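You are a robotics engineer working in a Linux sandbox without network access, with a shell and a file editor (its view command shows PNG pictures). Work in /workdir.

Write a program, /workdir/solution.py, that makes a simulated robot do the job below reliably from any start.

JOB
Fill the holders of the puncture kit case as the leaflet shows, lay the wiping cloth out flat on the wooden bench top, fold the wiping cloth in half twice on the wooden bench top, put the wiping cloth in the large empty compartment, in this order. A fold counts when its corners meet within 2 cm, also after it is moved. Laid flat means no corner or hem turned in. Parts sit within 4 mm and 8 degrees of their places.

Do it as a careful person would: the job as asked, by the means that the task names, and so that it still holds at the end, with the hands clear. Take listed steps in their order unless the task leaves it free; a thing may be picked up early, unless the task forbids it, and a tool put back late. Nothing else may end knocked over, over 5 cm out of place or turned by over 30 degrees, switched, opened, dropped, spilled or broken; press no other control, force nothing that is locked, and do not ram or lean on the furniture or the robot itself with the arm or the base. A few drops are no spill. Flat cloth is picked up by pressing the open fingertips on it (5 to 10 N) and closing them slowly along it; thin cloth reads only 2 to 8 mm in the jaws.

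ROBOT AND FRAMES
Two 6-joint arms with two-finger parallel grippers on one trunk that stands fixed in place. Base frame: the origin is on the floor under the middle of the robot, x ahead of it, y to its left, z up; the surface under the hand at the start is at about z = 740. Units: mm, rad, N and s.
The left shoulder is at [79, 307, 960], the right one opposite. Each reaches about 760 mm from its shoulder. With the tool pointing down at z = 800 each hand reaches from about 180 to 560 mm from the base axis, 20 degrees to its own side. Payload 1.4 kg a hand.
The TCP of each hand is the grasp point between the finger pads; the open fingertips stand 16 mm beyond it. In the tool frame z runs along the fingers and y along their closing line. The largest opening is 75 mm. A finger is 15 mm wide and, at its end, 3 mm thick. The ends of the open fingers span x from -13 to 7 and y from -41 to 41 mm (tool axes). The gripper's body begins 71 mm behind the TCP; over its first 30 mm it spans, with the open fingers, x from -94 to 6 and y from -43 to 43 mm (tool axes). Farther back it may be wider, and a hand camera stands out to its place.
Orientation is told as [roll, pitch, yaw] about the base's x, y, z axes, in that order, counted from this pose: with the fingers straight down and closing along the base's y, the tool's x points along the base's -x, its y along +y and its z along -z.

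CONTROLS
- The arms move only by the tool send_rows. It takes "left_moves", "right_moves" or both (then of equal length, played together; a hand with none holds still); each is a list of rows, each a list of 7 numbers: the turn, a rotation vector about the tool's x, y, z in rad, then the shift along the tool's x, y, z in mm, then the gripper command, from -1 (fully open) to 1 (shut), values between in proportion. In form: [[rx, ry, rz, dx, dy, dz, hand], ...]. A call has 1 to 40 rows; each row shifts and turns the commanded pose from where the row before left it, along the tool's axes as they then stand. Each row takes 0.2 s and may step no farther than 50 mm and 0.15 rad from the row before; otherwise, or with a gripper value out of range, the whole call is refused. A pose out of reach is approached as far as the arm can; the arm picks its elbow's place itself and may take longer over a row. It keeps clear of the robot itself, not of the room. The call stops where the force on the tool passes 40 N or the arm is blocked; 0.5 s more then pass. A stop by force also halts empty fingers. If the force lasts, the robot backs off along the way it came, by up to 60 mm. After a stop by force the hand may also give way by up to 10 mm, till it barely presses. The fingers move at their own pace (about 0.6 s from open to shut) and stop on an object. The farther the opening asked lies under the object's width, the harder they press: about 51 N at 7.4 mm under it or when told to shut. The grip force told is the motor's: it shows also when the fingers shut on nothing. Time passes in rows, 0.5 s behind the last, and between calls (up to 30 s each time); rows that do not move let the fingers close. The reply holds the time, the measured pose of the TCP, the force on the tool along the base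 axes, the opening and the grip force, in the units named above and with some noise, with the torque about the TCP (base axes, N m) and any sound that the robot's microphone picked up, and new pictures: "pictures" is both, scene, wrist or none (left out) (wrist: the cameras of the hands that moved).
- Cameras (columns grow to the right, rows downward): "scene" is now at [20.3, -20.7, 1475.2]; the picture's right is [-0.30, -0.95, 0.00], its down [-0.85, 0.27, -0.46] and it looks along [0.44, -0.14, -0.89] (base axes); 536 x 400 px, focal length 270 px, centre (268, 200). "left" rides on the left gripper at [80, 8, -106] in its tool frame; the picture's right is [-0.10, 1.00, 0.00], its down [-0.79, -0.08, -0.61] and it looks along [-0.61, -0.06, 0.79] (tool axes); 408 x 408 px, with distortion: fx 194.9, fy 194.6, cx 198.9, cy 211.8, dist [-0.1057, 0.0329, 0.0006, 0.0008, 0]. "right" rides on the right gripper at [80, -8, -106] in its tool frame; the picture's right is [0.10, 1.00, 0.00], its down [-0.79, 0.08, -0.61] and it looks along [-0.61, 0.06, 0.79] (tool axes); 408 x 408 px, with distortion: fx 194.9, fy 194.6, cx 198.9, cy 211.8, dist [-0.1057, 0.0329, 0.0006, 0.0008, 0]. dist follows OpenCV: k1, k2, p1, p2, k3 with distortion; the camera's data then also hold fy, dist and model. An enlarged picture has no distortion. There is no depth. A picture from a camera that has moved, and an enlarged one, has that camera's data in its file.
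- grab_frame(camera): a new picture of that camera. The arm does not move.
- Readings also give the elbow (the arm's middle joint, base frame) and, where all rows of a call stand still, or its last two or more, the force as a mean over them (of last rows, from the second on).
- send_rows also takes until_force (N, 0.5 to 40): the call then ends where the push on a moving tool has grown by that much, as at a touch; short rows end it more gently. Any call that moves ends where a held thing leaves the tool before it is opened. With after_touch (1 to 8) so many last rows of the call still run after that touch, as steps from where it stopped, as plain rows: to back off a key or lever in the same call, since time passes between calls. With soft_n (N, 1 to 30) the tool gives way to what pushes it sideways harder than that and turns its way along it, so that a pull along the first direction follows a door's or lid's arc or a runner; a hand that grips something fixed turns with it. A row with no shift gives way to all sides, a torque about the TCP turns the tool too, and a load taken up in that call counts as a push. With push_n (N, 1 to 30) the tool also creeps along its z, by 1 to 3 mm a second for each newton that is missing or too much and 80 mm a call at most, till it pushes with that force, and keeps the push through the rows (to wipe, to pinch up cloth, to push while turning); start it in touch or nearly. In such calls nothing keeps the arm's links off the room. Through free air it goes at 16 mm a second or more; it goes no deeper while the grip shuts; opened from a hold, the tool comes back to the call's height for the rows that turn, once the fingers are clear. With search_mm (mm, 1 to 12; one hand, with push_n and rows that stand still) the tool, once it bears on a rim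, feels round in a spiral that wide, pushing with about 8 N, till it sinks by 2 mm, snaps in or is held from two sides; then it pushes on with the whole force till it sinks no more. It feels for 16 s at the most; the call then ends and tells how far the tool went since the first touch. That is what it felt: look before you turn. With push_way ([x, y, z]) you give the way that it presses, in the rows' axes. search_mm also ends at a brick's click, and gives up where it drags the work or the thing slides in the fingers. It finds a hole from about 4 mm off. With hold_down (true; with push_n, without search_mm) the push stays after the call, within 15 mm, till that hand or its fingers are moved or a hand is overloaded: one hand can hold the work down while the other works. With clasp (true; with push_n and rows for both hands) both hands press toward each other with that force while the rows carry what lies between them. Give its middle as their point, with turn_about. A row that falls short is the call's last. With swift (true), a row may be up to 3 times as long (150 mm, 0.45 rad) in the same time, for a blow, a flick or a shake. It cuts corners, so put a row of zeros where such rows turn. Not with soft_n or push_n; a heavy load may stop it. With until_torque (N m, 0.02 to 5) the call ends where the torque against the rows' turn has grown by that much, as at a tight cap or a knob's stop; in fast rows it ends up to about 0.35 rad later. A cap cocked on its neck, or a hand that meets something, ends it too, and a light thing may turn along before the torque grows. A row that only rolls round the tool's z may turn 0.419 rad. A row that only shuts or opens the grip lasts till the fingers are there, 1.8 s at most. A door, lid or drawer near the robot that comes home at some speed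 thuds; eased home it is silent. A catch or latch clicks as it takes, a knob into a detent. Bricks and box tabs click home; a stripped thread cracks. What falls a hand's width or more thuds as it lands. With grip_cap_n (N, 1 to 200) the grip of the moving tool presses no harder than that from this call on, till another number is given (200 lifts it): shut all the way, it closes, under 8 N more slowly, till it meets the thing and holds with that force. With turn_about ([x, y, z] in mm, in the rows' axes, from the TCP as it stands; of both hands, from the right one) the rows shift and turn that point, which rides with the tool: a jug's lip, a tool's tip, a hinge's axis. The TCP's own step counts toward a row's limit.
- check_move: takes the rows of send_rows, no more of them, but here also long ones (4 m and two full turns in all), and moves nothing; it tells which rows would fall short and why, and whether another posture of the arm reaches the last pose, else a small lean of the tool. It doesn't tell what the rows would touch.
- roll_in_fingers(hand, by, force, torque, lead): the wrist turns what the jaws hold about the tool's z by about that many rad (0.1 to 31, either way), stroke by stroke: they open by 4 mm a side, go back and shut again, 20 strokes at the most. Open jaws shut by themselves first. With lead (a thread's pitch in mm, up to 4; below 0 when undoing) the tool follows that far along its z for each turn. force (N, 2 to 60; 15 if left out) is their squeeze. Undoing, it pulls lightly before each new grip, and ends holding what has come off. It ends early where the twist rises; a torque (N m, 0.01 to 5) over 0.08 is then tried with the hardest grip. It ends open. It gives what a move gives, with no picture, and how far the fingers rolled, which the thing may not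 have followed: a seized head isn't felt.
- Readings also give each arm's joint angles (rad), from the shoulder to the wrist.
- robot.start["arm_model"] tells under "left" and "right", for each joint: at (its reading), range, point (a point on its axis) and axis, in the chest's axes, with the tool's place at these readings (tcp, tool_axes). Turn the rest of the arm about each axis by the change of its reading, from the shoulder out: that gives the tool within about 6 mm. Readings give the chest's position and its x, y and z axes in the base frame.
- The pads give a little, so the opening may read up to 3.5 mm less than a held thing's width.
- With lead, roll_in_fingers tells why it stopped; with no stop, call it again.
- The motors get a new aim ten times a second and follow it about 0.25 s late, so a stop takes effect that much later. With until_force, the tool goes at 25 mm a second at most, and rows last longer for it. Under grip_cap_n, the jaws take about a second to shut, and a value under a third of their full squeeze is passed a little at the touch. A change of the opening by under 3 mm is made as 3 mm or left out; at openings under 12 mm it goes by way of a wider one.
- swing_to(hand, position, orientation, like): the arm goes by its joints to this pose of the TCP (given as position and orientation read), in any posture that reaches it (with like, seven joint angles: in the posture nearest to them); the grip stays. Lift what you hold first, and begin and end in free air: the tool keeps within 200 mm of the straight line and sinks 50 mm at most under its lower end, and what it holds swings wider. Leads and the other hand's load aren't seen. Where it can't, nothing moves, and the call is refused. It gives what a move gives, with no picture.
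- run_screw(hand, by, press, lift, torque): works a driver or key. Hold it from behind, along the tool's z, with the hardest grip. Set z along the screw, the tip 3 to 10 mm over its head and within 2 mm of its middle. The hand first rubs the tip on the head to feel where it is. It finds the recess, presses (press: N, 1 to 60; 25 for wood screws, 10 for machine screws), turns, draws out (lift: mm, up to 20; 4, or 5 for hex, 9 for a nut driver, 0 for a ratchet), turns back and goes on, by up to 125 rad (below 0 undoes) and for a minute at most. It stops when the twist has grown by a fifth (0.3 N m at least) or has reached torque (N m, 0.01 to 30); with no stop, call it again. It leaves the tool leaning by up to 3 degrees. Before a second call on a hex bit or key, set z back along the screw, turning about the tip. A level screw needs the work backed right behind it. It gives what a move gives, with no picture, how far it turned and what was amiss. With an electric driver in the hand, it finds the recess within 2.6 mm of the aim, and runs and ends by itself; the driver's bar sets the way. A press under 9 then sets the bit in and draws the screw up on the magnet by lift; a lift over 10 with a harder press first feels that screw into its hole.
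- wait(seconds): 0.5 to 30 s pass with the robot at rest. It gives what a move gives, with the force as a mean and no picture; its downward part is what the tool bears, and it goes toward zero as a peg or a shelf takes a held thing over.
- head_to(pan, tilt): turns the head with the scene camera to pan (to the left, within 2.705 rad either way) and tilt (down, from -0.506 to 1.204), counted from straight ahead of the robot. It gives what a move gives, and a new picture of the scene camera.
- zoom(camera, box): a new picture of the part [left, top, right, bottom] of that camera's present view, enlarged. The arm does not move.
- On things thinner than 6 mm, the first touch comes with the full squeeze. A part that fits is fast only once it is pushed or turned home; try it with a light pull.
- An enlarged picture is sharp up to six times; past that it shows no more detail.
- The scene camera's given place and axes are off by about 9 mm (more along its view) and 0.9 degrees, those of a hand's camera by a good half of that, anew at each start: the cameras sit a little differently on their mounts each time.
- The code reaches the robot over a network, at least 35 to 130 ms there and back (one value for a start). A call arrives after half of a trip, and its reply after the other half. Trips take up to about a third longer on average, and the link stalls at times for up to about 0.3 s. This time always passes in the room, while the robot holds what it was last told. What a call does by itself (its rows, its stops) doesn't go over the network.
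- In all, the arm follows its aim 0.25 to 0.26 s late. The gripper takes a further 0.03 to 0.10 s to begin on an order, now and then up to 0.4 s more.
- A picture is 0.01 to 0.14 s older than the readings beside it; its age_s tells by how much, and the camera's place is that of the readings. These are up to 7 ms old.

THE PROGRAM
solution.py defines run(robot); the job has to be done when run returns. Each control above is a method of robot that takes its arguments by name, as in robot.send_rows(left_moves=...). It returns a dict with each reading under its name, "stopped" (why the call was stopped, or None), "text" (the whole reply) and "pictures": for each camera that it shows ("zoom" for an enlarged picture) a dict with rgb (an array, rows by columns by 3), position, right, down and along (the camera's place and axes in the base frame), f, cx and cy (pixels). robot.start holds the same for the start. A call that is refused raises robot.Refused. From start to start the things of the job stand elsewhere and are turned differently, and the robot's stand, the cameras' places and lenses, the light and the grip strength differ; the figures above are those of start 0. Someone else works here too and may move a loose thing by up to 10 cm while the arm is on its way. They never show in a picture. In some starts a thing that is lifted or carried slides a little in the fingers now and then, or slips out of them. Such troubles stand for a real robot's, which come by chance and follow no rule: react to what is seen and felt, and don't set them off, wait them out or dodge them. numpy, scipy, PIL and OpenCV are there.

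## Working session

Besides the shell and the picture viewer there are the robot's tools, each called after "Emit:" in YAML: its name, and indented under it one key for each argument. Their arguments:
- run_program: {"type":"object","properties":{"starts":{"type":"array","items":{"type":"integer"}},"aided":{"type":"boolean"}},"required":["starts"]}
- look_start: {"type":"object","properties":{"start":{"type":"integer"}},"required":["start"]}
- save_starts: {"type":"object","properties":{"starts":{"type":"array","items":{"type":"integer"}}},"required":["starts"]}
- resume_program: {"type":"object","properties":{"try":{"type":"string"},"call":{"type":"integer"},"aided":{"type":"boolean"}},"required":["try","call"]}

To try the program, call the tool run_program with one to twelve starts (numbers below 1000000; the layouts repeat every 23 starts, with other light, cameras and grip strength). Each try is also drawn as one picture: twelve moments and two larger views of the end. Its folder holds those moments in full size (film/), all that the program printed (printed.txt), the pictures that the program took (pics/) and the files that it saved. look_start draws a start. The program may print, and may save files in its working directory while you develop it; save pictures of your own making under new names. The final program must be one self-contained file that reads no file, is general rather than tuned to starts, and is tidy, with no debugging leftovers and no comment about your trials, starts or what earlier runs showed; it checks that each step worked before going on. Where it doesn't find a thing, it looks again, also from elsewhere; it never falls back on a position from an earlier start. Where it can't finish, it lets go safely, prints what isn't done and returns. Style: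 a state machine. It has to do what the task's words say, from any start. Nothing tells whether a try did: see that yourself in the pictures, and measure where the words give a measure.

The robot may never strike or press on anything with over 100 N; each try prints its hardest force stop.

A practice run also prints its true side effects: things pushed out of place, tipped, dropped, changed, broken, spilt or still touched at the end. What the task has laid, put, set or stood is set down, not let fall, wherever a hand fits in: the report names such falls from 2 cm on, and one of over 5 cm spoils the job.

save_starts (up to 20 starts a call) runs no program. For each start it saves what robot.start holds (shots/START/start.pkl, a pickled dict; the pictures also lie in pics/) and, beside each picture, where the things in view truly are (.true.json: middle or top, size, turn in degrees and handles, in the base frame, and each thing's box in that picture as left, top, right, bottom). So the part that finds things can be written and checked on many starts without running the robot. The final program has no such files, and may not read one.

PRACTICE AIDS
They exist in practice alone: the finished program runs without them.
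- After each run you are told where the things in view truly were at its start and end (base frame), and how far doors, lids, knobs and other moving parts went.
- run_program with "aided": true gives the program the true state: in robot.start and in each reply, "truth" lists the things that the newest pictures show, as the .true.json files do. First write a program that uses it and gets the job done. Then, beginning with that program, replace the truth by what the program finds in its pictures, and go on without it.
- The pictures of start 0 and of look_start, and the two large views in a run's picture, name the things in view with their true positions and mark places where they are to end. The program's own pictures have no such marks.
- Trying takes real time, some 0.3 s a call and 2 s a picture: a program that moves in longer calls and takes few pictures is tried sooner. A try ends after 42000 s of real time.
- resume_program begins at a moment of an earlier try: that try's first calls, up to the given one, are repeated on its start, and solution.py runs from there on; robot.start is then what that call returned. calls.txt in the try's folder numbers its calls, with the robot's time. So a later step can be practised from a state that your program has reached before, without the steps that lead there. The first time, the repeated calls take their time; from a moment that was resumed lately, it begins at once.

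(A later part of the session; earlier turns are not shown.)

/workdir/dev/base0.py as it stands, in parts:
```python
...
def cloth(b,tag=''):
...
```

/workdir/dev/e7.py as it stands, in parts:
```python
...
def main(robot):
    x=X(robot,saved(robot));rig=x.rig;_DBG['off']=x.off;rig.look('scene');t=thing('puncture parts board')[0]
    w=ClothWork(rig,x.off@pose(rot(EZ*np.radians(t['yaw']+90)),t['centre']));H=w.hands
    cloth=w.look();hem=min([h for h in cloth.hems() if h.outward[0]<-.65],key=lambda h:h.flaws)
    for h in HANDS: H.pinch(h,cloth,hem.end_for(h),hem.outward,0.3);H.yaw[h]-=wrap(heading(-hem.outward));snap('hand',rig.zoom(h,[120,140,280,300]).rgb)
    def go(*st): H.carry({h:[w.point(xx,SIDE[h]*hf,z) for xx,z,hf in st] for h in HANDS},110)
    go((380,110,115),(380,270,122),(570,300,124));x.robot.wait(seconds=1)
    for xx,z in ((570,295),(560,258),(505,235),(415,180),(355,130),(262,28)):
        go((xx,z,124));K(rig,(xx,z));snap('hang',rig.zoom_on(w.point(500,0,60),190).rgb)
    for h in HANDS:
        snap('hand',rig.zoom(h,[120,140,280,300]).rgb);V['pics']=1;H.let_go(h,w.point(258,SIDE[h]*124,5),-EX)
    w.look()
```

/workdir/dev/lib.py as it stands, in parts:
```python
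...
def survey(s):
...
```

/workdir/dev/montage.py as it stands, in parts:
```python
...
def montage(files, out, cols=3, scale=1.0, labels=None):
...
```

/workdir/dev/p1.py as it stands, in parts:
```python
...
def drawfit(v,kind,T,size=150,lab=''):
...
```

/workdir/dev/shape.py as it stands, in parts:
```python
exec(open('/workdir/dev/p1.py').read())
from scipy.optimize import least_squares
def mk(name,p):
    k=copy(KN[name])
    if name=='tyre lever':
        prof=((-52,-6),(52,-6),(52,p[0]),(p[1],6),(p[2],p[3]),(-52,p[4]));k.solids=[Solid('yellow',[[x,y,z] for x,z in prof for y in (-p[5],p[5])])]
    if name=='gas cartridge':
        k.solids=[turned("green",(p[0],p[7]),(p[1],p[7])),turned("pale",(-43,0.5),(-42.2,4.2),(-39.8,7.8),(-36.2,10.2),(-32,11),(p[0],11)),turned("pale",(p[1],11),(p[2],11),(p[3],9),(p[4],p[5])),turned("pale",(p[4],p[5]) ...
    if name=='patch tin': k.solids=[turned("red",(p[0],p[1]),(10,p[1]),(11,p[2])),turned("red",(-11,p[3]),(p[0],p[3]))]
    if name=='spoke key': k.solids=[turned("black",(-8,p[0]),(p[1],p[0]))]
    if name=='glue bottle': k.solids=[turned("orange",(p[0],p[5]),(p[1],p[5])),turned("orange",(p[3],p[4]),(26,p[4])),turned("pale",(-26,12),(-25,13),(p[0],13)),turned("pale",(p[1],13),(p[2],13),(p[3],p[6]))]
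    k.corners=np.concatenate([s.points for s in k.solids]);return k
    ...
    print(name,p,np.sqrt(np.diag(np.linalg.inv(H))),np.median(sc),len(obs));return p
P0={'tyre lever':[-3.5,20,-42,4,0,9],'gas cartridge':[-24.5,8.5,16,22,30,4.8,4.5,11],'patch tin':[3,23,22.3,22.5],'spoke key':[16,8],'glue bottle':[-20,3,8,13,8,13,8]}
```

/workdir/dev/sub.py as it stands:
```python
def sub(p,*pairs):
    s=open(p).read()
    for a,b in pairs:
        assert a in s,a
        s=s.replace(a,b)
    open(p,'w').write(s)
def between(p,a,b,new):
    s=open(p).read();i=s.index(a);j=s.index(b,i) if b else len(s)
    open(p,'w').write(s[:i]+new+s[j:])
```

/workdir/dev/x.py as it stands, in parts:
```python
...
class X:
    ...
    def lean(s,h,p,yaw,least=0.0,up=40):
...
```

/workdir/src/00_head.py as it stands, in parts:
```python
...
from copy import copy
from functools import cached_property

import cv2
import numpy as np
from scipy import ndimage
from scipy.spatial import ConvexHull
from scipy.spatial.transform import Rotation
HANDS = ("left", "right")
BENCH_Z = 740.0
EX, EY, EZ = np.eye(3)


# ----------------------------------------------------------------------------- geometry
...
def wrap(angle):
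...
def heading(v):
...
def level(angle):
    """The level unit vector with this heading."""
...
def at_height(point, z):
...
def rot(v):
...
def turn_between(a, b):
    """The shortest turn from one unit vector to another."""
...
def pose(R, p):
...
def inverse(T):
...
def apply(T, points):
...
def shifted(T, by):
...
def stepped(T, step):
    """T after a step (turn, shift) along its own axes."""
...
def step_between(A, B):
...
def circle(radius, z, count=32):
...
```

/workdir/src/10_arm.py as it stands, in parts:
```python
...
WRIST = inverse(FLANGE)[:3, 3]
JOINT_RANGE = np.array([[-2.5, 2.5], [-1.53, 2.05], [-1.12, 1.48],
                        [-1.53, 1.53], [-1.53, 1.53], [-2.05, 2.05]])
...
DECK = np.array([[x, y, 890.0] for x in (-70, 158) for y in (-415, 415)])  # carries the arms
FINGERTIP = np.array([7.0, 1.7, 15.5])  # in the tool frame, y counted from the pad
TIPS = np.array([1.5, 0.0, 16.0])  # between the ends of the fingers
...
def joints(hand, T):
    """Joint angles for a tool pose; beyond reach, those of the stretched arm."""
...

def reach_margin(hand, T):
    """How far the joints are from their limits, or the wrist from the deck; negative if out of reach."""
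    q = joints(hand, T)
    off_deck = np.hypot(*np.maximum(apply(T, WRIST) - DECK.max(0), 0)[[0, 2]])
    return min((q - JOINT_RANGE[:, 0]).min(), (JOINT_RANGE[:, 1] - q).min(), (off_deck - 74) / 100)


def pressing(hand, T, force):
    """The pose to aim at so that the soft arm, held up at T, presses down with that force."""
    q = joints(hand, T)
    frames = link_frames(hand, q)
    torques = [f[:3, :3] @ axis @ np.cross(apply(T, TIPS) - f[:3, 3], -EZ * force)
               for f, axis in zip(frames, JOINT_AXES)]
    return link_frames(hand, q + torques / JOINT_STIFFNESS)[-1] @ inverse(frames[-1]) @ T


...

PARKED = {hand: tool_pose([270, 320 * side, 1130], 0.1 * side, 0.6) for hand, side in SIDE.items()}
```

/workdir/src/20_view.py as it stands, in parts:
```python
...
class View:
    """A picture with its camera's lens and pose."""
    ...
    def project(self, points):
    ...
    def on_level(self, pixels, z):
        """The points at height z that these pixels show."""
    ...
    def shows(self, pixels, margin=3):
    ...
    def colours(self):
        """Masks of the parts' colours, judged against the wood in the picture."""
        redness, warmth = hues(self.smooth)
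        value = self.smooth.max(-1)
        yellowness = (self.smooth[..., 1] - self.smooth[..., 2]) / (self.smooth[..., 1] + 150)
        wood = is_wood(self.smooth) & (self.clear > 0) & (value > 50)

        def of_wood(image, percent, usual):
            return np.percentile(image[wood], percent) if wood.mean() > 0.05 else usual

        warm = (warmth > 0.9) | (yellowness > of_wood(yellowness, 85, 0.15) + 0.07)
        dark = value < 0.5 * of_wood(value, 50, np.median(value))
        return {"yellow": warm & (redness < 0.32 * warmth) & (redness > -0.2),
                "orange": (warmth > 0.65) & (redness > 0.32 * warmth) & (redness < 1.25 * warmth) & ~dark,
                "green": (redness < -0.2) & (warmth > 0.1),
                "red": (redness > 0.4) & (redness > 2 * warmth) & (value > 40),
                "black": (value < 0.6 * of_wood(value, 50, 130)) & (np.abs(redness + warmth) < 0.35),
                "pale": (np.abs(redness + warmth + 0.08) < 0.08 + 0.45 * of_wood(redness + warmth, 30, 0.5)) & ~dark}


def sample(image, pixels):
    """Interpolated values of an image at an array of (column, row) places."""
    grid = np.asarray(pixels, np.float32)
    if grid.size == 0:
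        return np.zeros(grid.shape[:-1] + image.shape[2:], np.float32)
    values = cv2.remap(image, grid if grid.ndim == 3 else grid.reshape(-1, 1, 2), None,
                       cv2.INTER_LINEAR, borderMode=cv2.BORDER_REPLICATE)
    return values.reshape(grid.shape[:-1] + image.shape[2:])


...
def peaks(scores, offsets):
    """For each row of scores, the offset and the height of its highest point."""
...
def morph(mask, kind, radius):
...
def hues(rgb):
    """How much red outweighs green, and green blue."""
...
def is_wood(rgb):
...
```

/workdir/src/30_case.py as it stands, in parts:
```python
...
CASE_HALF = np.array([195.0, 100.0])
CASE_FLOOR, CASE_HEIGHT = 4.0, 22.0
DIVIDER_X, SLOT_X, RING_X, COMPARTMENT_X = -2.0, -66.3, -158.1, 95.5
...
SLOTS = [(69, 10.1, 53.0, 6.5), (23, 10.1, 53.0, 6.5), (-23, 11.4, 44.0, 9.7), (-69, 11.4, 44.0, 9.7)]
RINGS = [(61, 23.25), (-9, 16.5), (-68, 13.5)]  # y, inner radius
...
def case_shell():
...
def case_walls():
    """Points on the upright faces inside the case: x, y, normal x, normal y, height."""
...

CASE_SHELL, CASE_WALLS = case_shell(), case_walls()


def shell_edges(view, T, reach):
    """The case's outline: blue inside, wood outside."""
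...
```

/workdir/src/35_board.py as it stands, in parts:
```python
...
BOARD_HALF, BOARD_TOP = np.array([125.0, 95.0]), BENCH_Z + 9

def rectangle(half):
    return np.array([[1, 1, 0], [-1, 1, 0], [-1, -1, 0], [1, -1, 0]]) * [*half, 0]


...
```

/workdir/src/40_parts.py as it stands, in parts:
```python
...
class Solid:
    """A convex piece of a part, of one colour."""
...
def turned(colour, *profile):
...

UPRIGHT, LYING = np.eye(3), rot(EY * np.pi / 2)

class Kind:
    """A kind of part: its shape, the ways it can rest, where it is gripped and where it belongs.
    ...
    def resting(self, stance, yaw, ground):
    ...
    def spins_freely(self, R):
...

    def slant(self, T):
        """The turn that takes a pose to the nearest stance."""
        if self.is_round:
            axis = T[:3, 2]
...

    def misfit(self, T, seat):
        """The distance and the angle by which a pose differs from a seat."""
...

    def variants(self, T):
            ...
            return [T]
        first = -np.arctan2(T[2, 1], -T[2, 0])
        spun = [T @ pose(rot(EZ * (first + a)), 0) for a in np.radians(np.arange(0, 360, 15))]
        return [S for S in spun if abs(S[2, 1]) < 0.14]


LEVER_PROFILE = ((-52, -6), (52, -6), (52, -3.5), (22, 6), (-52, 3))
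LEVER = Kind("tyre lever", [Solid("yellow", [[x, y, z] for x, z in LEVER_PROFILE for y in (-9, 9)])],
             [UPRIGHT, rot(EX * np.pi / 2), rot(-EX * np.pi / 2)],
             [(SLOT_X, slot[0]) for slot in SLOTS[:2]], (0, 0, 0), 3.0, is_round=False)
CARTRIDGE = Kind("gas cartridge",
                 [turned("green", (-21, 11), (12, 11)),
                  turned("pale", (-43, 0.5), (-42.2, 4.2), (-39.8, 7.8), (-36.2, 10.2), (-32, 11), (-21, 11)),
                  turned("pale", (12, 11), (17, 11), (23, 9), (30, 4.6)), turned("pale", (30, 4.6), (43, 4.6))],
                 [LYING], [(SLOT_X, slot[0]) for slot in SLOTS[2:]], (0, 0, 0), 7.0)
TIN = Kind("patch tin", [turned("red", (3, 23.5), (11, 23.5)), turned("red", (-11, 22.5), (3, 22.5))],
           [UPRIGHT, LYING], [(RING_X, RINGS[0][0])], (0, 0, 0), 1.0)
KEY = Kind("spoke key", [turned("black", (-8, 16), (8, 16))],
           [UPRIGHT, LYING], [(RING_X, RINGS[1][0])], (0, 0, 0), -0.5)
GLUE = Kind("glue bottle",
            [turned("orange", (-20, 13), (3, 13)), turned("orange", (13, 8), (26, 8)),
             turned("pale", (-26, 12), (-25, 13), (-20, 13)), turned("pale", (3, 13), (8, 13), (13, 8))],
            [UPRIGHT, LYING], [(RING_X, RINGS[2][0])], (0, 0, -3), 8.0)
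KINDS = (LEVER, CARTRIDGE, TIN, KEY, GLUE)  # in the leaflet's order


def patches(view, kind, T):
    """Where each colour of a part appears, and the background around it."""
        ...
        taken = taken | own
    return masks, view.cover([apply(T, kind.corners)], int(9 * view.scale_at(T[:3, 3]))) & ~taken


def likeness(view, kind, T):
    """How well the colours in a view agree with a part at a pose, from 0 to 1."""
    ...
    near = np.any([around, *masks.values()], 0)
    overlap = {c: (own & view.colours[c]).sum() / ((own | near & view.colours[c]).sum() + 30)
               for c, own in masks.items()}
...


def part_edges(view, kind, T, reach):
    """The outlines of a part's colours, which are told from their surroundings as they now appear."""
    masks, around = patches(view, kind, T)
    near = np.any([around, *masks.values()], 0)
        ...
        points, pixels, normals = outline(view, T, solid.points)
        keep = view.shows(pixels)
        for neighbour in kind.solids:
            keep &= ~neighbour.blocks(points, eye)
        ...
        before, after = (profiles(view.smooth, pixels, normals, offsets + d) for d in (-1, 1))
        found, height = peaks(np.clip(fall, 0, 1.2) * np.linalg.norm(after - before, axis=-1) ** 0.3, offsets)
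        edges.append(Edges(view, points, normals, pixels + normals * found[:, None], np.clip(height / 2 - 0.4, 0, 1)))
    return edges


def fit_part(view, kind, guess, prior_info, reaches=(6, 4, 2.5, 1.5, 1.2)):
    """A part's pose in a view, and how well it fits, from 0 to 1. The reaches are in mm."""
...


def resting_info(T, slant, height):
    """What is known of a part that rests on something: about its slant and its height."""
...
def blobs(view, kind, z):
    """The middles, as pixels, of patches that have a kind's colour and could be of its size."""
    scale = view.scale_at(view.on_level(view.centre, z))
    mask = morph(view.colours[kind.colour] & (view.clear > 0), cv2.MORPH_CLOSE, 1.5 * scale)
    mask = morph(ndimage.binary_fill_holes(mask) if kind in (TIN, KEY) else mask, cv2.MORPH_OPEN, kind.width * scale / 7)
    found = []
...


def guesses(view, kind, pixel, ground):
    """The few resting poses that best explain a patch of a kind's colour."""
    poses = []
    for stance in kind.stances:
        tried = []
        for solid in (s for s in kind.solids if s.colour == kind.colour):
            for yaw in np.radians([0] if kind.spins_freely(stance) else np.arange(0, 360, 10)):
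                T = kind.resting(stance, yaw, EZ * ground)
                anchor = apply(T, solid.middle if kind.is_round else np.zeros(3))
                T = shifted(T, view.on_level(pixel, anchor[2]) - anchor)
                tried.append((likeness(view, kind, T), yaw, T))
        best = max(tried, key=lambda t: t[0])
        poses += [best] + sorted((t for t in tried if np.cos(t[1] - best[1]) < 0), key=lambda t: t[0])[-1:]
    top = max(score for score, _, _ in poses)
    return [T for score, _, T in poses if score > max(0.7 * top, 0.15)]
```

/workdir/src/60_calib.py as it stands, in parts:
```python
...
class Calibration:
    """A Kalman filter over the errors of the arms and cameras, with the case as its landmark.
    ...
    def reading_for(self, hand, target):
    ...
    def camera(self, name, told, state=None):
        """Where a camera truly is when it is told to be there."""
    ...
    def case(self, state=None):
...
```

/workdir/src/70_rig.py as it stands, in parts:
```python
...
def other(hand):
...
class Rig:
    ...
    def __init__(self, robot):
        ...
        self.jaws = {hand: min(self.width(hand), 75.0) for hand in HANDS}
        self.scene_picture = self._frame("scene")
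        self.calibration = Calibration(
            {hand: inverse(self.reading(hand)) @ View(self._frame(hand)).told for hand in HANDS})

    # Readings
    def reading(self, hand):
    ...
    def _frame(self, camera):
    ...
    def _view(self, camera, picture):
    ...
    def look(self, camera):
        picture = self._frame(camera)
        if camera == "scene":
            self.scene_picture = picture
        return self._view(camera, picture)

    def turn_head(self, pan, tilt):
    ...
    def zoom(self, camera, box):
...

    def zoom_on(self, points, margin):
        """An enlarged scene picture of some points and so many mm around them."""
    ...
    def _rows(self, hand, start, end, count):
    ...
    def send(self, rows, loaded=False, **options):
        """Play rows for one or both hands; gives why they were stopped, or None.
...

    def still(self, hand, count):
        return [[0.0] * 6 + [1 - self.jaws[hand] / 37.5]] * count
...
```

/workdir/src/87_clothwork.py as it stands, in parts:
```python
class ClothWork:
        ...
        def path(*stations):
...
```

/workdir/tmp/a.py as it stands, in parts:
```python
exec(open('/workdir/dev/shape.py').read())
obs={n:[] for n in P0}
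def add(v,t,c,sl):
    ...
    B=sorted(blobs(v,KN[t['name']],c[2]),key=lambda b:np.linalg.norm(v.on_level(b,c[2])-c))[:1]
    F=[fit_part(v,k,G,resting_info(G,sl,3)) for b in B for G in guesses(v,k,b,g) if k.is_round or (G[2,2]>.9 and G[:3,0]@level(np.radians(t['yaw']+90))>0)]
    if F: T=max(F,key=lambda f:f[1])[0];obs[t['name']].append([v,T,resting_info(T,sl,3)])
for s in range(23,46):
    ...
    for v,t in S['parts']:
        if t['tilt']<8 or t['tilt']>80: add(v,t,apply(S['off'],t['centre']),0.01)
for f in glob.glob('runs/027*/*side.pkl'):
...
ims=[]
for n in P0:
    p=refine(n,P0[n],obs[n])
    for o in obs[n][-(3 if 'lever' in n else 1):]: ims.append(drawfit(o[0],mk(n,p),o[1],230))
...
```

View /workdir/tmp/m.png

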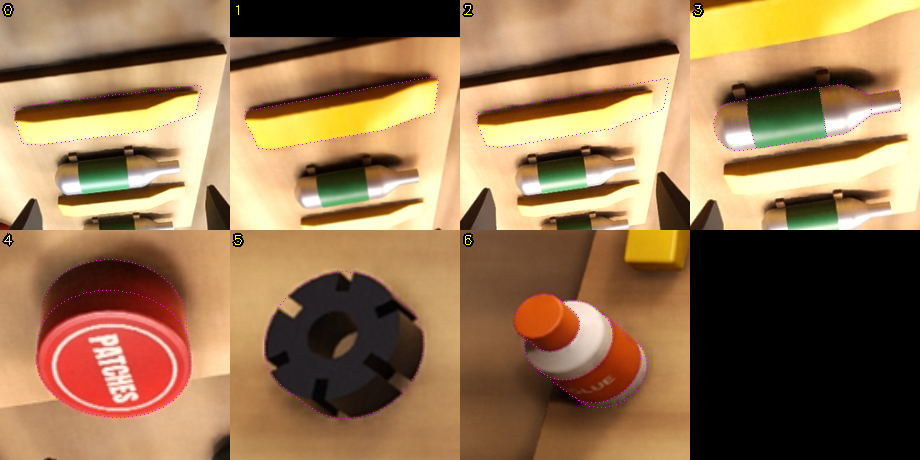

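```bash
cd /workdir && python3 - <<'E'
import sys;sys.path.insert(0,'/workdir/dev')
from sub import *
f='/workdir/src/40_parts.py'
s=open(f).read()
a=s.index('LEVER_PROFILE =');b=s.index('KINDS = ')
s=s[:a]+'''LEVER = Kind("tyre lever",
             [prism("yellow", 17.2, (-52, -6), (40, -6), (40, -1.5), (18, 5.5), (-44, 5.5), (-52, 1.2)),
              prism("yellow", 17.2, (39, -6), (52, -6), (52, -2.5), (39, -1.5))],
             [UPRIGHT, rot(EX * np.pi / 2), rot(-EX * np.pi / 2)],
             [(SLOT_X, slot[0]) for slot in SLOTS[:2]], (0, 0, 0), 3.0, is_round=False)
CARTRIDGE = Kind("gas cartridge",
                 [turned("green", (-24.5, 11.1), (8.2, 11.1)),
                  turned("pale", (-43, 0.5), (-42.2, 4.2), (-39.8, 7.8), (-36.2, 10.2), (-32, 11), (-24.5, 11)),
                  turned("pale", (8.2, 11), (16.8, 11), (21.7, 9), (30, 4.4)), turned("pale", (30, 4.4), (43, 4.5))],
                 [LYING], [(SLOT_X, slot[0]) for slot in SLOTS[2:]], (0, 0, -2), 7.0)
TIN = Kind("patch tin", [turned("red", (-11, 22.5), (2.5, 23), (10, 23), (11, 22))],
           [UPRIGHT, LYING], [(RING_X, RINGS[0][0])], (0, 0, 0), 1.0)
KEY = Kind("spoke key", [turned("black", (-8, 15.9), (8, 15.9))],
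           [UPRIGHT, LYING], [(RING_X, RINGS[1][0])], (0, 0, 0), -0.5)
GLUE = Kind("glue bottle",
            [turned("orange", (-19.5, 13.2), (2, 13.2)), turned("orange", (14.4, 7.8), (26, 7.8)),
             turned("pale", (-26, 12), (-25, 13), (-19.5, 13)), turned("pale", (2, 13), (7.8, 13), (14.4, 6.6))],
            [UPRIGHT, LYING], [(RING_X, RINGS[2][0])], (0, 0, -3), 8.0)
'''+s[b:]
open(f,'w').write(s)
sub(f,('UPRIGHT, LYING =','''def prism(colour, width, *profile):
    return Solid(colour, [[x, y * width / 2, z] for x, z in profile for y in (-1, 1)])


UPRIGHT, LYING ='''),
('''        keep = view.shows(pixels)
''','''        keep = view.shows(pixels) & (sample(masks[solid.colour].astype(np.uint8), pixels + 3 * normals) == 0)
'''))
sub('/workdir/dev/shape.py',("prof=((-52,-6),(52,-6),(52,p[0]),(p[1],6),(p[2],p[3]),(-52,p[4]));k.solids=[Solid('yellow',[[x,y,z] for x,z in prof for y in (-p[5],p[5])])]",
"k.solids=[prism('yellow',2*p[5],(-52,-6),(p[6],-6),(p[6],p[7]),(p[1],p[8]),(p[2],p[3]),(-52,p[4])),prism('yellow',2*p[5],(p[6]-1,-6),(52,-6),(52,p[0]),(p[6]-1,p[7]))]"),
("[-3.5,20,-42,4,0,9]","[-2.5,18,-44,5.5,1,8.6,40,-1.5,5.5]"))
s=open('/workdir/tmp/a.py').read().replace("for n in P0:\n","for n in list(P0)[:1]:\n").replace("if t['tilt']<8 or t['tilt']>80:","if t['tilt']<8 and 'lever' in t['name']:").replace("resting_info(G,sl,3)","resting_info(G,sl,3+sl*150),(9,6,4,3,2)").replace("resting_info(T,sl,3)","resting_info(T,sl,3+sl*150)").replace(",230)",",300)[70:230]")
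open('/workdir/tmp/a.py','w').write(s)
E
python3 tmp/a.py
```

```text
tyre lever [ -2.02  20.18 -48.95   5.32   2.74   8.46  41.34  -2.56   6.32] [0.15 1.5  0.88 0.69 0.4  0.01 0.29 0.45 0.66] 0.9063228327198126 37
```

View /workdir/tmp/m.png

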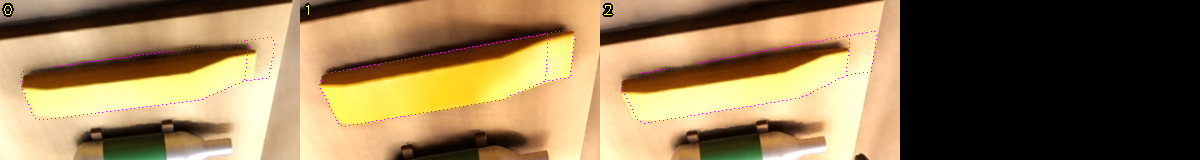

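```bash
cd /workdir && python3 - <<'E'
import sys;sys.path.insert(0,'/workdir/dev')
from sub import *
f='/workdir/src/40_parts.py'
sub(f,('''17.2, (-52, -6), (40, -6), (40, -1.5), (18, 5.5), (-44, 5.5), (-52, 1.2)),''','''17, (-52, -6), (41, -6), (41, -2), (20, 6), (-48, 5.5), (-52, 2.5)),'''),
('17.2, (39, -6), (52, -6), (52, -2.5), (39, -1.5))','17, (40, -6), (52, -6), (52, -2.3), (40, -2))'),
('reaches=(6, 4, 2.5, 1.5, 1.2)','reaches=(14, 9, 6, 4, 2.5, 1.5, 1.2)'),
('''def patches(view, kind, T):''','''def patches(view, kind, T, border=9.0):'''),('int(9 * view.scale_at','int(border * view.scale_at'),
('''        found, height = peaks(np.clip(fall, 0, 1.2) * np.linalg.norm(after - before, axis=-1) ** 0.3, offsets)
''','''        sharpness = np.linalg.norm(after - before, axis=-1) ** 0.3 * (1 - 0.004 * np.abs(offsets))
        found, height = peaks(np.clip(fall, 0, 1.2) * sharpness, offsets)
'''))
s=open(f).read();s=s[:s.index('def guesses(')]+'''def guesses(view, kind, pixel, ground):
    """The few resting poses that best explain a patch of a kind's colour."""
    poses = []
    for stance in kind.stances:
        tried = []
        for middle in [s.middle for s in kind.solids if s.colour == kind.colour] if kind.is_round else [kind.grip]:
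            for yaw in np.radians([0] if kind.spins_freely(stance) else np.arange(0, 360, 10)):
                T = kind.resting(stance, yaw, EZ * ground)
                anchor = apply(T, middle)
                T = shifted(T, view.on_level(pixel, anchor[2]) - anchor)
                tried.append((likeness(view, kind, T), yaw, T))
        best = max(tried, key=first)
        poses += [best] + sorted((t for t in tried if np.cos(t[1] - best[1]) < 0), key=first)[-1:]
    return [T for score, _, T in poses if score > max(0.7 * max(poses, key=first)[0], 0.15)]
''';s=s.replace('first = -np.arctan2','start = -np.arctan2').replace('(first + a)','(start + a)');open(f,'w').write(s)
sub('/workdir/src/00_head.py',('from functools import cached_property\n','from functools import cached_property\nfrom operator import itemgetter\n'),('import ConvexHull','import ConvexHull, cKDTree'),('EX, EY, EZ = np.eye(3)\n','EX, EY, EZ = np.eye(3)\nby_first = itemgetter(0)\n'))
s=open(f).read().replace('key=first','key=by_first');open(f,'w').write(s)
f='/workdir/src/10_arm.py'
s=open(f).read();a=s.index('def reach_margin');b=s.index('def pressing')
s=s[:a]+'''def joint_margin(hand, T):
    q = joints(hand, T)
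    return min((q - JOINT_RANGE[:, 0]).min(), (JOINT_RANGE[:, 1] - q).min())


def deck_margin(T):
    """About how many mm the wrist, the palm and the camera are from the deck."""
    beyond = apply(T, [WRIST, [-44, 0, -95], CAMERA]) - [170, 0, 860]
    return (np.linalg.norm(np.maximum(beyond[:, ::2], 0), axis=1) - [84, 68, 8]).min()


def reach_margin(hand, T):
    """How far the joints are from their limits, or the hand from the deck; negative if out of reach."""
    return min(joint_margin(hand, T), deck_margin(T) / 100)


'''+s[b:]
s=s.replace('FINGERTIP = np','CAMERA = np.array([80.0, 0.0, -106.0])\nFINGERTIP = np').replace('''PARKED = ''','''def hand_clearance(T, opening, points):
    """About how far some points stay from a gripper and its camera, up to 30 mm."""
    local = apply(inverse(T), points)
    x, y, z = local.T
    half = np.maximum(opening / 2 + np.interp(z, (-68, -17, 16), (32, 10.5, 3.2)), 50 * (z < -62))
    back = np.interp(z, (-66, -60, -17, 16), (-94, -74, -38, -4))
    body = np.max([np.abs(y) - half, x - 7, 0.7 * (back - x), z - 16], 0)
    return np.minimum(body, np.linalg.norm(local - CAMERA + EZ * 12, axis=1) - 28).min(initial=30)


PARKED = ''')
open(f,'w').write(s)
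f='/workdir/src/70_rig.py'
sub(f,('''        self.scene_picture = self._frame("scene")
        self.calibration = Calibration(
            {hand: inverse(self.reading(hand)) @ View(self._frame(hand)).told for hand in HANDS})
''','''        self.whole = {camera: View(self._frame(camera)) for camera in ("scene", *HANDS)}
        self.calibration = Calibration({hand: inverse(self.reading(hand)) @ self.whole[hand].told for hand in HANDS})
'''),('''        picture = self._frame(camera)
        if camera == "scene":
            self.scene_picture = picture
        return self._view(camera, picture)
''','''        self.whole[camera] = self._view(camera, self._frame(camera))
        return self.whole[camera]
'''))
s=open(f).read();a=s.index('    def zoom_on');b=s.index('    # Moves')
s=s[:a]+'''    def zoom_on(self, points, margin, camera="scene"):
        """An enlarged picture of some points and so many mm around them."""
        view = copy(self.whole[camera])
        told = view.told if camera == "scene" else self.reading(camera) @ self.calibration.mounts[camera]
        view.pose = self.calibration.camera(camera, told)
        ring = circle(margin, 0, 8) @ view.pose[:3, :3].T
        pixels = view.project(np.reshape(points, (-1, 1, 3)) + ring).reshape(-1, 2)
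        low = np.clip(pixels.min(0), 0, view.size - 30)
        return self.zoom(camera, np.r_[low, np.clip(pixels.max(0), low + 30, view.size)])

'''+s[b:]
s=s.replace('''    def still(self''','''    def ease(self, hand, target, tolerance):
        """Work the soft arm onto a nearby pose, correcting its aim by the readings."""
        goal = self.calibration.reading_for(hand, target)
        for _ in range(10):
            error = step_between(self.reading(hand), goal)
            trace("ease", (joints(hand, goal) - joints(hand, self.reading(hand))) * 1000, goal[:3, :3] @ error[3:], level=2)
            if np.linalg.norm(np.r_[goal[:3, :3] @ error[3:] * [1, 1, 0.4], error[:3] * 30]) < tolerance:
                return
            count = int(np.linalg.norm(np.r_[error[3:] / 10, error[:3] / 0.1])) + 1
            rows = self._rows(hand, self.aim[hand], stepped(self.aim[hand], error), count)
            if self.send({hand: rows + self.still(hand, 1)}, loaded=True):
                return
            if np.linalg.norm(self.aim[hand][:3, 3] - goal[:3, 3]) > 12:
                return

    def can_go(self, hand, path):
        """Whether the robot itself finds these poses in reach, one after the other."""
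        aims = [self.aim[hand]] + [self.calibration.reading_for(hand, T) for T in path]
        rows = [[float(x) for x in self._rows(hand, a, b, 1)[0]] for a, b in zip(aims, aims[1:])]
        return "fall short" not in self.robot.check_move(**{hand + "_moves": rows})["text"]

    def still(self''')
open(f,'w').write(s)
E
cat > src/55_layout.py <<'E'


# ----------------------------------------------------------------------------- what lies where

class Part:
    def __init__(self, kind, T, score=1.0):
        self.kind, self.pose, self.score = kind, T, score

    @property
    def place(self):
        return self.pose[:3, 3]


class Layout:
    """The things on the bench, as far as they have been seen."""

    def __init__(self, calibration):
        self.case = calibration.case
        self.board, self.parts, self.cloth = None, [], np.zeros((0, 3))

    def ground(self, points):
        """The height of the bench, the board or the case's floor under points."""
        heights = BENCH_Z + CASE_FLOOR * (outside(self.case(), CASE_HALF, points) < 0)
        if self.board is None:
            return heights
        return np.where(outside(self.board, BOARD_HALF, points) < 0, BOARD_TOP, heights)

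    def walls(self):
        return apply(self.case(), CASE_TOPS)

    def clutter(self, but=None):
        """Points on the loose things."""
        return np.concatenate([self.cloth[::4] + EZ * 12] + [apply(p.pose, p.kind.cloud) for p in self.parts if p is not but])

    def is_flat_under(self, kind, T):
        if self.board is None or cKDTree(self.walls()[:, :2]).query(apply(T, kind.cloud)[:, :2])[0].min() < 5:
            return False
        return self.ground(T[:3, 3] + circle(12, 0, 8)).min() >= self.ground(apply(T, kind.cloud)).max()

    def find(self, view, kind, height=2.5):
        """The parts of a kind that a view shows, the clearest first; height is how unsure its camera is."""
        fits = []
        for pixel in blobs(view, kind, BENCH_Z + 18):
            spot = view.on_level(pixel, BENCH_Z + 18)
            for T in guesses(view, kind, pixel, self.ground(spot)) if 140 < spot[0] < 720 else ():
                slant, rolls = 0.06 if kind is CARTRIDGE else 0.025, (0,)
                if not self.is_flat_under(kind, T):
                    slant, rolls = 0.3, (0,) if kind.is_round else (0, -0.6, 0.6)
                info = resting_info(T, slant, height + 10 * slant)
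                fits += [Part(kind, *fit_part(view, kind, T @ pose(rot(EX * roll), 0), info)) for roll in rolls]
        found = []
        for part in sorted(fits, key=lambda p: 0.03 * np.linalg.norm(kind.lean(p.pose)) - p.score):
            if part.score > 0.4 and all(np.linalg.norm(part.place - p.place) > 16 for p in found):
                found.append(part)
        trace("fits", kind.name, np.sort([p.score for p in fits])[::-1][:5], level=2)
        return found

    def seat(self, kind, number):
        return self.case() @ kind.seats[number]
E
python3 - <<'E'
import sys;sys.path.insert(0,'/workdir/dev')
from sub import *
sub('/workdir/src/30_case.py',('CASE_SHELL, CASE_WALLS = case_shell(), case_walls()\n','''CASE_SHELL, CASE_WALLS = case_shell(), case_walls()
CASE_RIM = np.linspace(rectangle(CASE_HALF - 3), np.roll(rectangle(CASE_HALF - 3), 1, 0), 90).reshape(-1, 3)
CASE_TOPS = np.r_[CASE_WALLS[:, [0, 1, 4]] + EZ * CASE_FLOOR, CASE_RIM + EZ * CASE_HEIGHT]
'''))
r='''def rectangle(half):
    return np.array([[1, 1, 0], [-1, 1, 0], [-1, -1, 0], [1, -1, 0]]) * [*half, 0]
'''
sub('/workdir/src/35_board.py',(r+'\n\n',''))
s=open('/workdir/src/00_head.py').read().rstrip()+'\n\n\n'+r+'''

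def outside(T, half, points):
    """How far points lie outside a level rectangle; negative inside."""
    return (np.abs(apply(inverse(T), points))[..., :2] - half).max(-1)

'''
open('/workdir/src/00_head.py','w').write(s)
f='/workdir/src/40_parts.py'
s=open(f).read();a=s.index('    def slant(');b=s.index('    def misfit')
s=s[:a]+'''    def lean(self, T, stance=None):
        """The least turn that takes a pose into a stance, by default the one in the holder."""
        stance = self.stances[0] if stance is None else stance
        if self.is_round and not self.spins_freely(stance):
            return turn_between(T[:3, 2], level(heading(T[:3, 2])))
        return turn_between(T[:3, :3] @ stance[2], EZ)

'''+s[b:]
open(f,'w').write(s)
E
cat > tmp/a.py <<'E'
exec(open('/workdir/dev/p1.py').read())
trace=lambda *a,**k:0
ims=[];L=[];errs={k.name:[] for k in KINDS}
for s in range(23,46):
    S=survey(s);v=S['board'];lay=Layout(type('C',(),dict(case=lambda:S['case'])));t=S['get']('puncture parts board')[0]
    lay.board=S['off']@pose(rot(EZ*np.radians(t['yaw']+90)),t['centre']);t0=time.time();out=[]
    for kind in KINDS:
        F=lay.find(v,kind)
        for _,t in S['parts']:
            if t['name']!=kind.name: continue
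            c=apply(S['off'],t['centre']);m=[p for p in F if np.linalg.norm(p.place-c)<12]
            if not m:
                out.append('MISS %s %d'%(kind.name[-5:],c[0]))
                if c[0]>215: ims.append(drawfit(v,kind,pose(np.eye(3),c),110));L.append(f'{s} miss')
                continue
            p=m[0];F.remove(p);a=np.degrees(wrap(heading(p.pose[:3,2 if kind.is_round else 0])-np.radians(t['yaw']+90)))*(not kind.spins_freely(p.pose));tl=np.degrees(np.linalg.norm(kind.lean(p.pose)))
            errs[kind.name].append([np.linalg.norm((p.place-c)[:2]),p.score])
            if abs(a)>10 or (abs(tl-t['tilt'])>12 and kind is not CARTRIDGE): out.append('%s yaw %d tilt %d/%d'%(kind.name[-5:],a,tl,t['tilt']))
        for p in F: out.append('FALSE %s %.2f'%(kind.name[-5:],p.score));ims.append(drawfit(v,kind,p.pose,110));L.append(f'{s} false')
    if out: print(s,'%.0fs'%(time.time()-t0),out)
for n,e in errs.items(): print(n,np.percentile(e,[0,50,100],axis=0).T.ravel())
montage(ims[:24],'tmp/m.png',12,1,L)
E
python3 tmp/a.py
```

```text
23 1s ['FALSE ridge 0.62', 'FALSE ridge 0.57']
24 1s ['MISS lever 335', 'MISS lever 327', 'FALSE ridge 0.70', 'FALSE ridge 0.70', 'MISS ottle 223']
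25 1s ['FALSE ridge 0.63', 'FALSE ridge 0.62', 'MISS ottle 189']
26 1s ['FALSE ridge 0.72', 'FALSE ridge 0.71', 'FALSE h tin 0.69', 'FALSE h tin 0.45']
27 2s ['FALSE ridge 0.69', 'FALSE ridge 0.64', 'FALSE h tin 0.51', 'FALSE e key 0.46']
28 1s ['FALSE ridge 0.68', 'FALSE ridge 0.64', 'FALSE e key 0.54']
29 1s ['lever yaw 179 tilt 0/0', 'FALSE ridge 0.66', 'FALSE ridge 0.64']
30 1s ['FALSE ridge 0.72', 'FALSE ridge 0.65']
31 1s ['FALSE ridge 0.64', 'FALSE ridge 0.63', 'MISS ottle 230']
32 1s ['lever yaw 0 tilt 17/0', 'MISS ridge 507', 'FALSE ridge 0.60', 'e key yaw 0 tilt 0/29', 'MISS ottle 223']
33 1s ['lever yaw 179 tilt 0/0', 'FALSE ridge 0.64', 'FALSE ridge 0.62', 'FALSE e key 0.47', 'MISS ottle 185']
34 1s ['lever yaw 177 tilt 13/12', 'lever yaw 0 tilt 90/0', 'FALSE lever 0.73', 'FALSE ridge 0.69', 'FALSE ridge 0.67', 'FALSE h tin 0.66', 'FALSE h tin 0.45', 'FALSE h tin 0.43']
35 1s ['lever yaw -179 tilt 0/0', 'FALSE ridge 0.64', 'FALSE ridge 0.64', 'ottle yaw -179 tilt 90/90', 'FALSE ottle 0.56']
36 2s ['FALSE ridge 0.64', 'FALSE ridge 0.59']
37 1s ['FALSE ridge 0.67', 'FALSE ridge 0.64', 'FALSE e key 0.43']
38 1s ['MISS lever 372', 'lever yaw -179 tilt 0/0', 'FALSE lever 0.95', 'FALSE ridge 0.65', 'FALSE ridge 0.65']
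39 2s ['lever yaw 178 tilt 89/0', 'FALSE ridge 0.69', 'FALSE ridge 0.65', 'FALSE h tin 0.62', 'FALSE h tin 0.58', 'FALSE h tin 0.50', 'FALSE h tin 0.49', 'FALSE h tin 0.40', 'FALSE e key 0.46']
40 1s ['lever yaw -179 tilt 0/0', 'FALSE ridge 0.66', 'FALSE ridge 0.64', 'FALSE e key 0.64', 'MISS ottle 233']
41 1s ['FALSE ridge 0.65', 'FALSE ridge 0.63']
42 1s ['lever yaw 178 tilt 0/0', 'FALSE ridge 0.64', 'FALSE ridge 0.62', 'FALSE h tin 0.66', 'FALSE h tin 0.55']
43 1s ['lever yaw 179 tilt 14/9', 'FALSE lever 0.63', 'FALSE ridge 0.68', 'FALSE ridge 0.62', 'FALSE e key 0.59', 'FALSE ottle 0.42']
44 1s ['FALSE ridge 0.66', 'FALSE ridge 0.66', 'MISS h tin 172', 'MISS e key 194', 'FALSE e key 0.49']
45 2s ['FALSE ridge 0.69', 'FALSE ridge 0.68', 'FALSE h tin 0.62', 'FALSE h tin 0.53', 'FALSE h tin 0.55']
tyre lever [ 1.04  2.37 11.4   0.63  0.84  0.96]
gas cartridge [0.27 2.16 4.49 0.65 0.7  0.78]
patch tin [0.32 1.53 4.09 0.6  0.76 0.85]
spoke key [0.46 2.27 4.88 0.64 0.72 0.81]
glue bottle [1.16 3.25 7.05 0.56 0.64 0.81]
```

View /workdir/tmp/m.png

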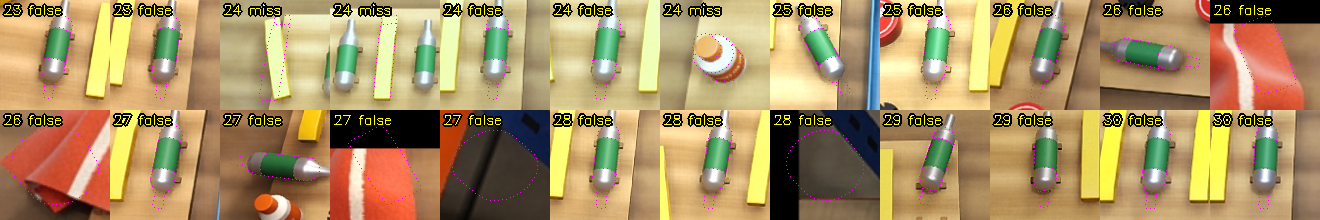

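```bash
cd /workdir && cp tmp/a.py dev/p2.py && cat > tmp/b.py <<'E'
exec(open('/workdir/dev/p1.py').read())
for s in (24,31,32,35,40,26):
    S=survey(s);v=S['board'];o=[s]
    w=v.smooth[is_wood(v.smooth)];o+=['wood',np.median(w,0).astype(int),'%.2f'%is_wood(v.smooth).mean()]
    b=apply(S['off'],S['get']('puncture parts board')[0]['centre']);o+=['board',sample(v.smooth,v.project(b+[-10,-20,0])[None])[0].astype(int)]
    for i,d in ((1,5),(6,26),(5,8)):
        c=apply(S['off'],S['parts'][i][1]['centre']);o+=[sample(v.smooth,v.project(c+[0,9*(i==5),d])[None])[0].astype(int)]
    print(*o)
E
python3 tmp/b.py
```

```text
24 wood [177 164 122] 0.54 board [214 199 142] [238 254 184] [238 189 113] [44 46 48]
31 wood [182 142  98] 0.58 board [223 178 119] [249 245 145] [250 165  85] [56 50 53]
32 wood [169 154 117] 0.57 board [208 193 144] [239 253 160] [241 252 250] [51 55 59]
35 wood [170 140  98] 0.64 board [206 171 111] [254 246 107] [251 249 246] [52 52 56]
40 wood [166 135  95] 0.49 board [193 158 103] [239 233 114] [239 151  68] [54 54 59]
26 wood [137 104  74] 0.62 board [189 151  99] [247 224  74] [208  88  14] [30 30 35]
```

```bash
cd /workdir && python3 - <<'E'
import sys;sys.path.insert(0,'/workdir/dev')
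from sub import *
f='/workdir/src/20_view.py'
s=open(f).read();a=s.index('        redness, warmth = hues(self.smooth)\n        value');b=s.index('\n\ndef sample')
s=s[:a]+'''        red, green, blue = np.moveaxis(self.smooth, -1, 0)
        redness, warmth = hues(self.smooth)
        value, depth = self.smooth.max(-1), redness + warmth
        yellowness, orangeness = (2 * green - red - blue) / (green + 150), (red - blue) / (red + 150)
        wood = is_wood(self.smooth) & (self.clear > 0) & (value > 50)

        def of_wood(image, percent, usual):
            return np.percentile(image[wood], percent) if wood.mean() > 0.15 else usual

        yellow = (warmth > 0.9) | (yellowness > of_wood(yellowness, 80, 0.07) + 0.055)
        orange = (depth > 1.5) | (orangeness > of_wood(orangeness, 80, 0.2) + 0.07)
        return {"yellow": yellow & (redness < 0.32 * warmth) & (redness > -0.2) & (warmth > 0.2),
                "orange": orange & (redness > 0.32 * warmth) & (redness < 1.25 * warmth) & (value > 50),
                "green": (redness < -0.2) & (warmth > 0.1),
                "red": (redness > 0.4) & (redness > 1.5 * warmth) & (value > 40),
                "black": (value < 0.6 * of_wood(value, 50, 130)) & (np.abs(depth + 0.08) < 0.35),
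                "pale": np.abs(depth + 0.08) < 0.08 + 0.45 * of_wood(depth, 30, 0.5),
                "ground": wood | (self.blueness > 0.1)}
'''+s[b:]
open(f,'w').write(s)
f='/workdir/src/40_parts.py'
s=open(f).read();a=s.index('    overlap = {c');b=s.index('\n\ndef part_edges')
s=s[:a]+'''    overlaps = [(own & view.colours[c]).sum() / ((own | near & view.colours[c]).sum() + 30) for c, own in masks.items()]
    return np.mean(overlaps) * min(2.5 * (view.colours["ground"][around].sum() + 1) / (around.sum() + 1), 1)
'''+s[b:]
a=s.index('    mask = morph(view.colours[kind.colour]');b=s.index('\n\ndef guesses')
s=s[:a]+'''    mask = morph(view.colours[kind.colour] & (view.clear > 0), cv2.MORPH_CLOSE, kind.width * scale / 9)
    mask = morph(ndimage.binary_fill_holes(mask), cv2.MORPH_OPEN, kind.width * scale / 7)
    found = []
    for ring in cv2.findContours(mask.astype(np.uint8), cv2.RETR_EXTERNAL, cv2.CHAIN_APPROX_SIMPLE)[0]:
        middle, sides, _ = cv2.minAreaRect(view.on_level(ring[:, 0], z)[:, :2].astype(np.float32))
        whole = (ring > 0).all() and (ring < view.size - 1).all()
        if whole and 0.3 * kind.width < min(sides) and 0.42 * kind.radius < max(sides) < 3.2 * kind.radius:
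            found.append(view.project(at_height(middle, z)))
    return found
'''+s[b:]
open(f,'w').write(s)
f='/workdir/src/55_layout.py'
s=open(f).read();a=s.index('    def find(');b=s.index('    def seat(')
s=s[:a]+'''    def find(self, view, kind, near=None):
        """The parts of a kind that a view shows, the clearest first."""
        found = []
        for pixel in blobs(view, kind, BENCH_Z + 18):
            spot = view.on_level(pixel, BENCH_Z + 18)
            if 140 < spot[0] < 720 and (near is None or np.linalg.norm(spot - near) < 45):
                fits = [part for T in guesses(view, kind, pixel, self.ground(spot)) for part in self._fit(view, kind, T)]
                fits.sort(key=lambda part: 0.03 * np.linalg.norm(kind.lean(part.pose)) - part.score)
                trace("fits", kind.name, np.array([p.score for p in fits])[:5], level=2)
                found += [part for part in fits[:1] if part.score > 0.42]
        found.sort(key=lambda part: -part.score)
        return [part for k, part in enumerate(found)
                if all(np.linalg.norm(part.place - p.place) > 0.9 * kind.width for p in found[:k])]

    def _fit(self, view, kind, T):
        slant, rolls = 0.06 if kind is CARTRIDGE else 0.025, (0,)
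        if not self.is_flat_under(kind, T):
            slant, rolls = 0.3, (0,) if kind.is_round else (0, -0.6, 0.6)
        info = resting_info(T, slant, 3 + 10 * slant)
        return [Part(kind, *fit_part(view, kind, T @ pose(rot(EX * roll), 0), info)) for roll in rolls]

'''+s[b:]
open(f,'w').write(s)
E
python3 dev/p2.py
```

```text
27 1s ['FALSE e key 0.52']
31 1s ['lever yaw 0 tilt 90/0']
32 1s ['lever yaw -179 tilt 9/0', 'MISS ridge 507', 'e key yaw 0 tilt 1/29']
33 1s ['lever yaw 179 tilt 0/0']
34 2s ['lever yaw 177 tilt 13/12', 'lever yaw 0 tilt 90/0']
35 1s ['lever yaw -179 tilt 0/0', 'ottle yaw -179 tilt 90/90']
36 2s ['lever yaw 179 tilt 9/0']
38 2s ['MISS lever 372', 'lever yaw -179 tilt 0/0', 'FALSE lever 0.95']
39 2s ['lever yaw 178 tilt 89/0', 'FALSE e key 0.48']
40 1s ['lever yaw -179 tilt 10/0', 'lever yaw -179 tilt 0/0']
42 1s ['lever yaw 178 tilt 0/0']
43 1s ['lever yaw 179 tilt 14/9', 'lever yaw 1 tilt 90/0']
44 1s ['MISS h tin 172', 'MISS e key 194']
tyre lever [ 0.42  2.39 11.4   0.66  0.84  0.96]
gas cartridge [0.26 2.15 4.52 0.59 0.64 0.74]
patch tin [0.33 1.51 3.57 0.7  0.78 0.86]
spoke key [0.47 2.24 5.07 0.59 0.69 0.76]
glue bottle [1.13 2.64 7.03 0.63 0.68 0.9 ]
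```

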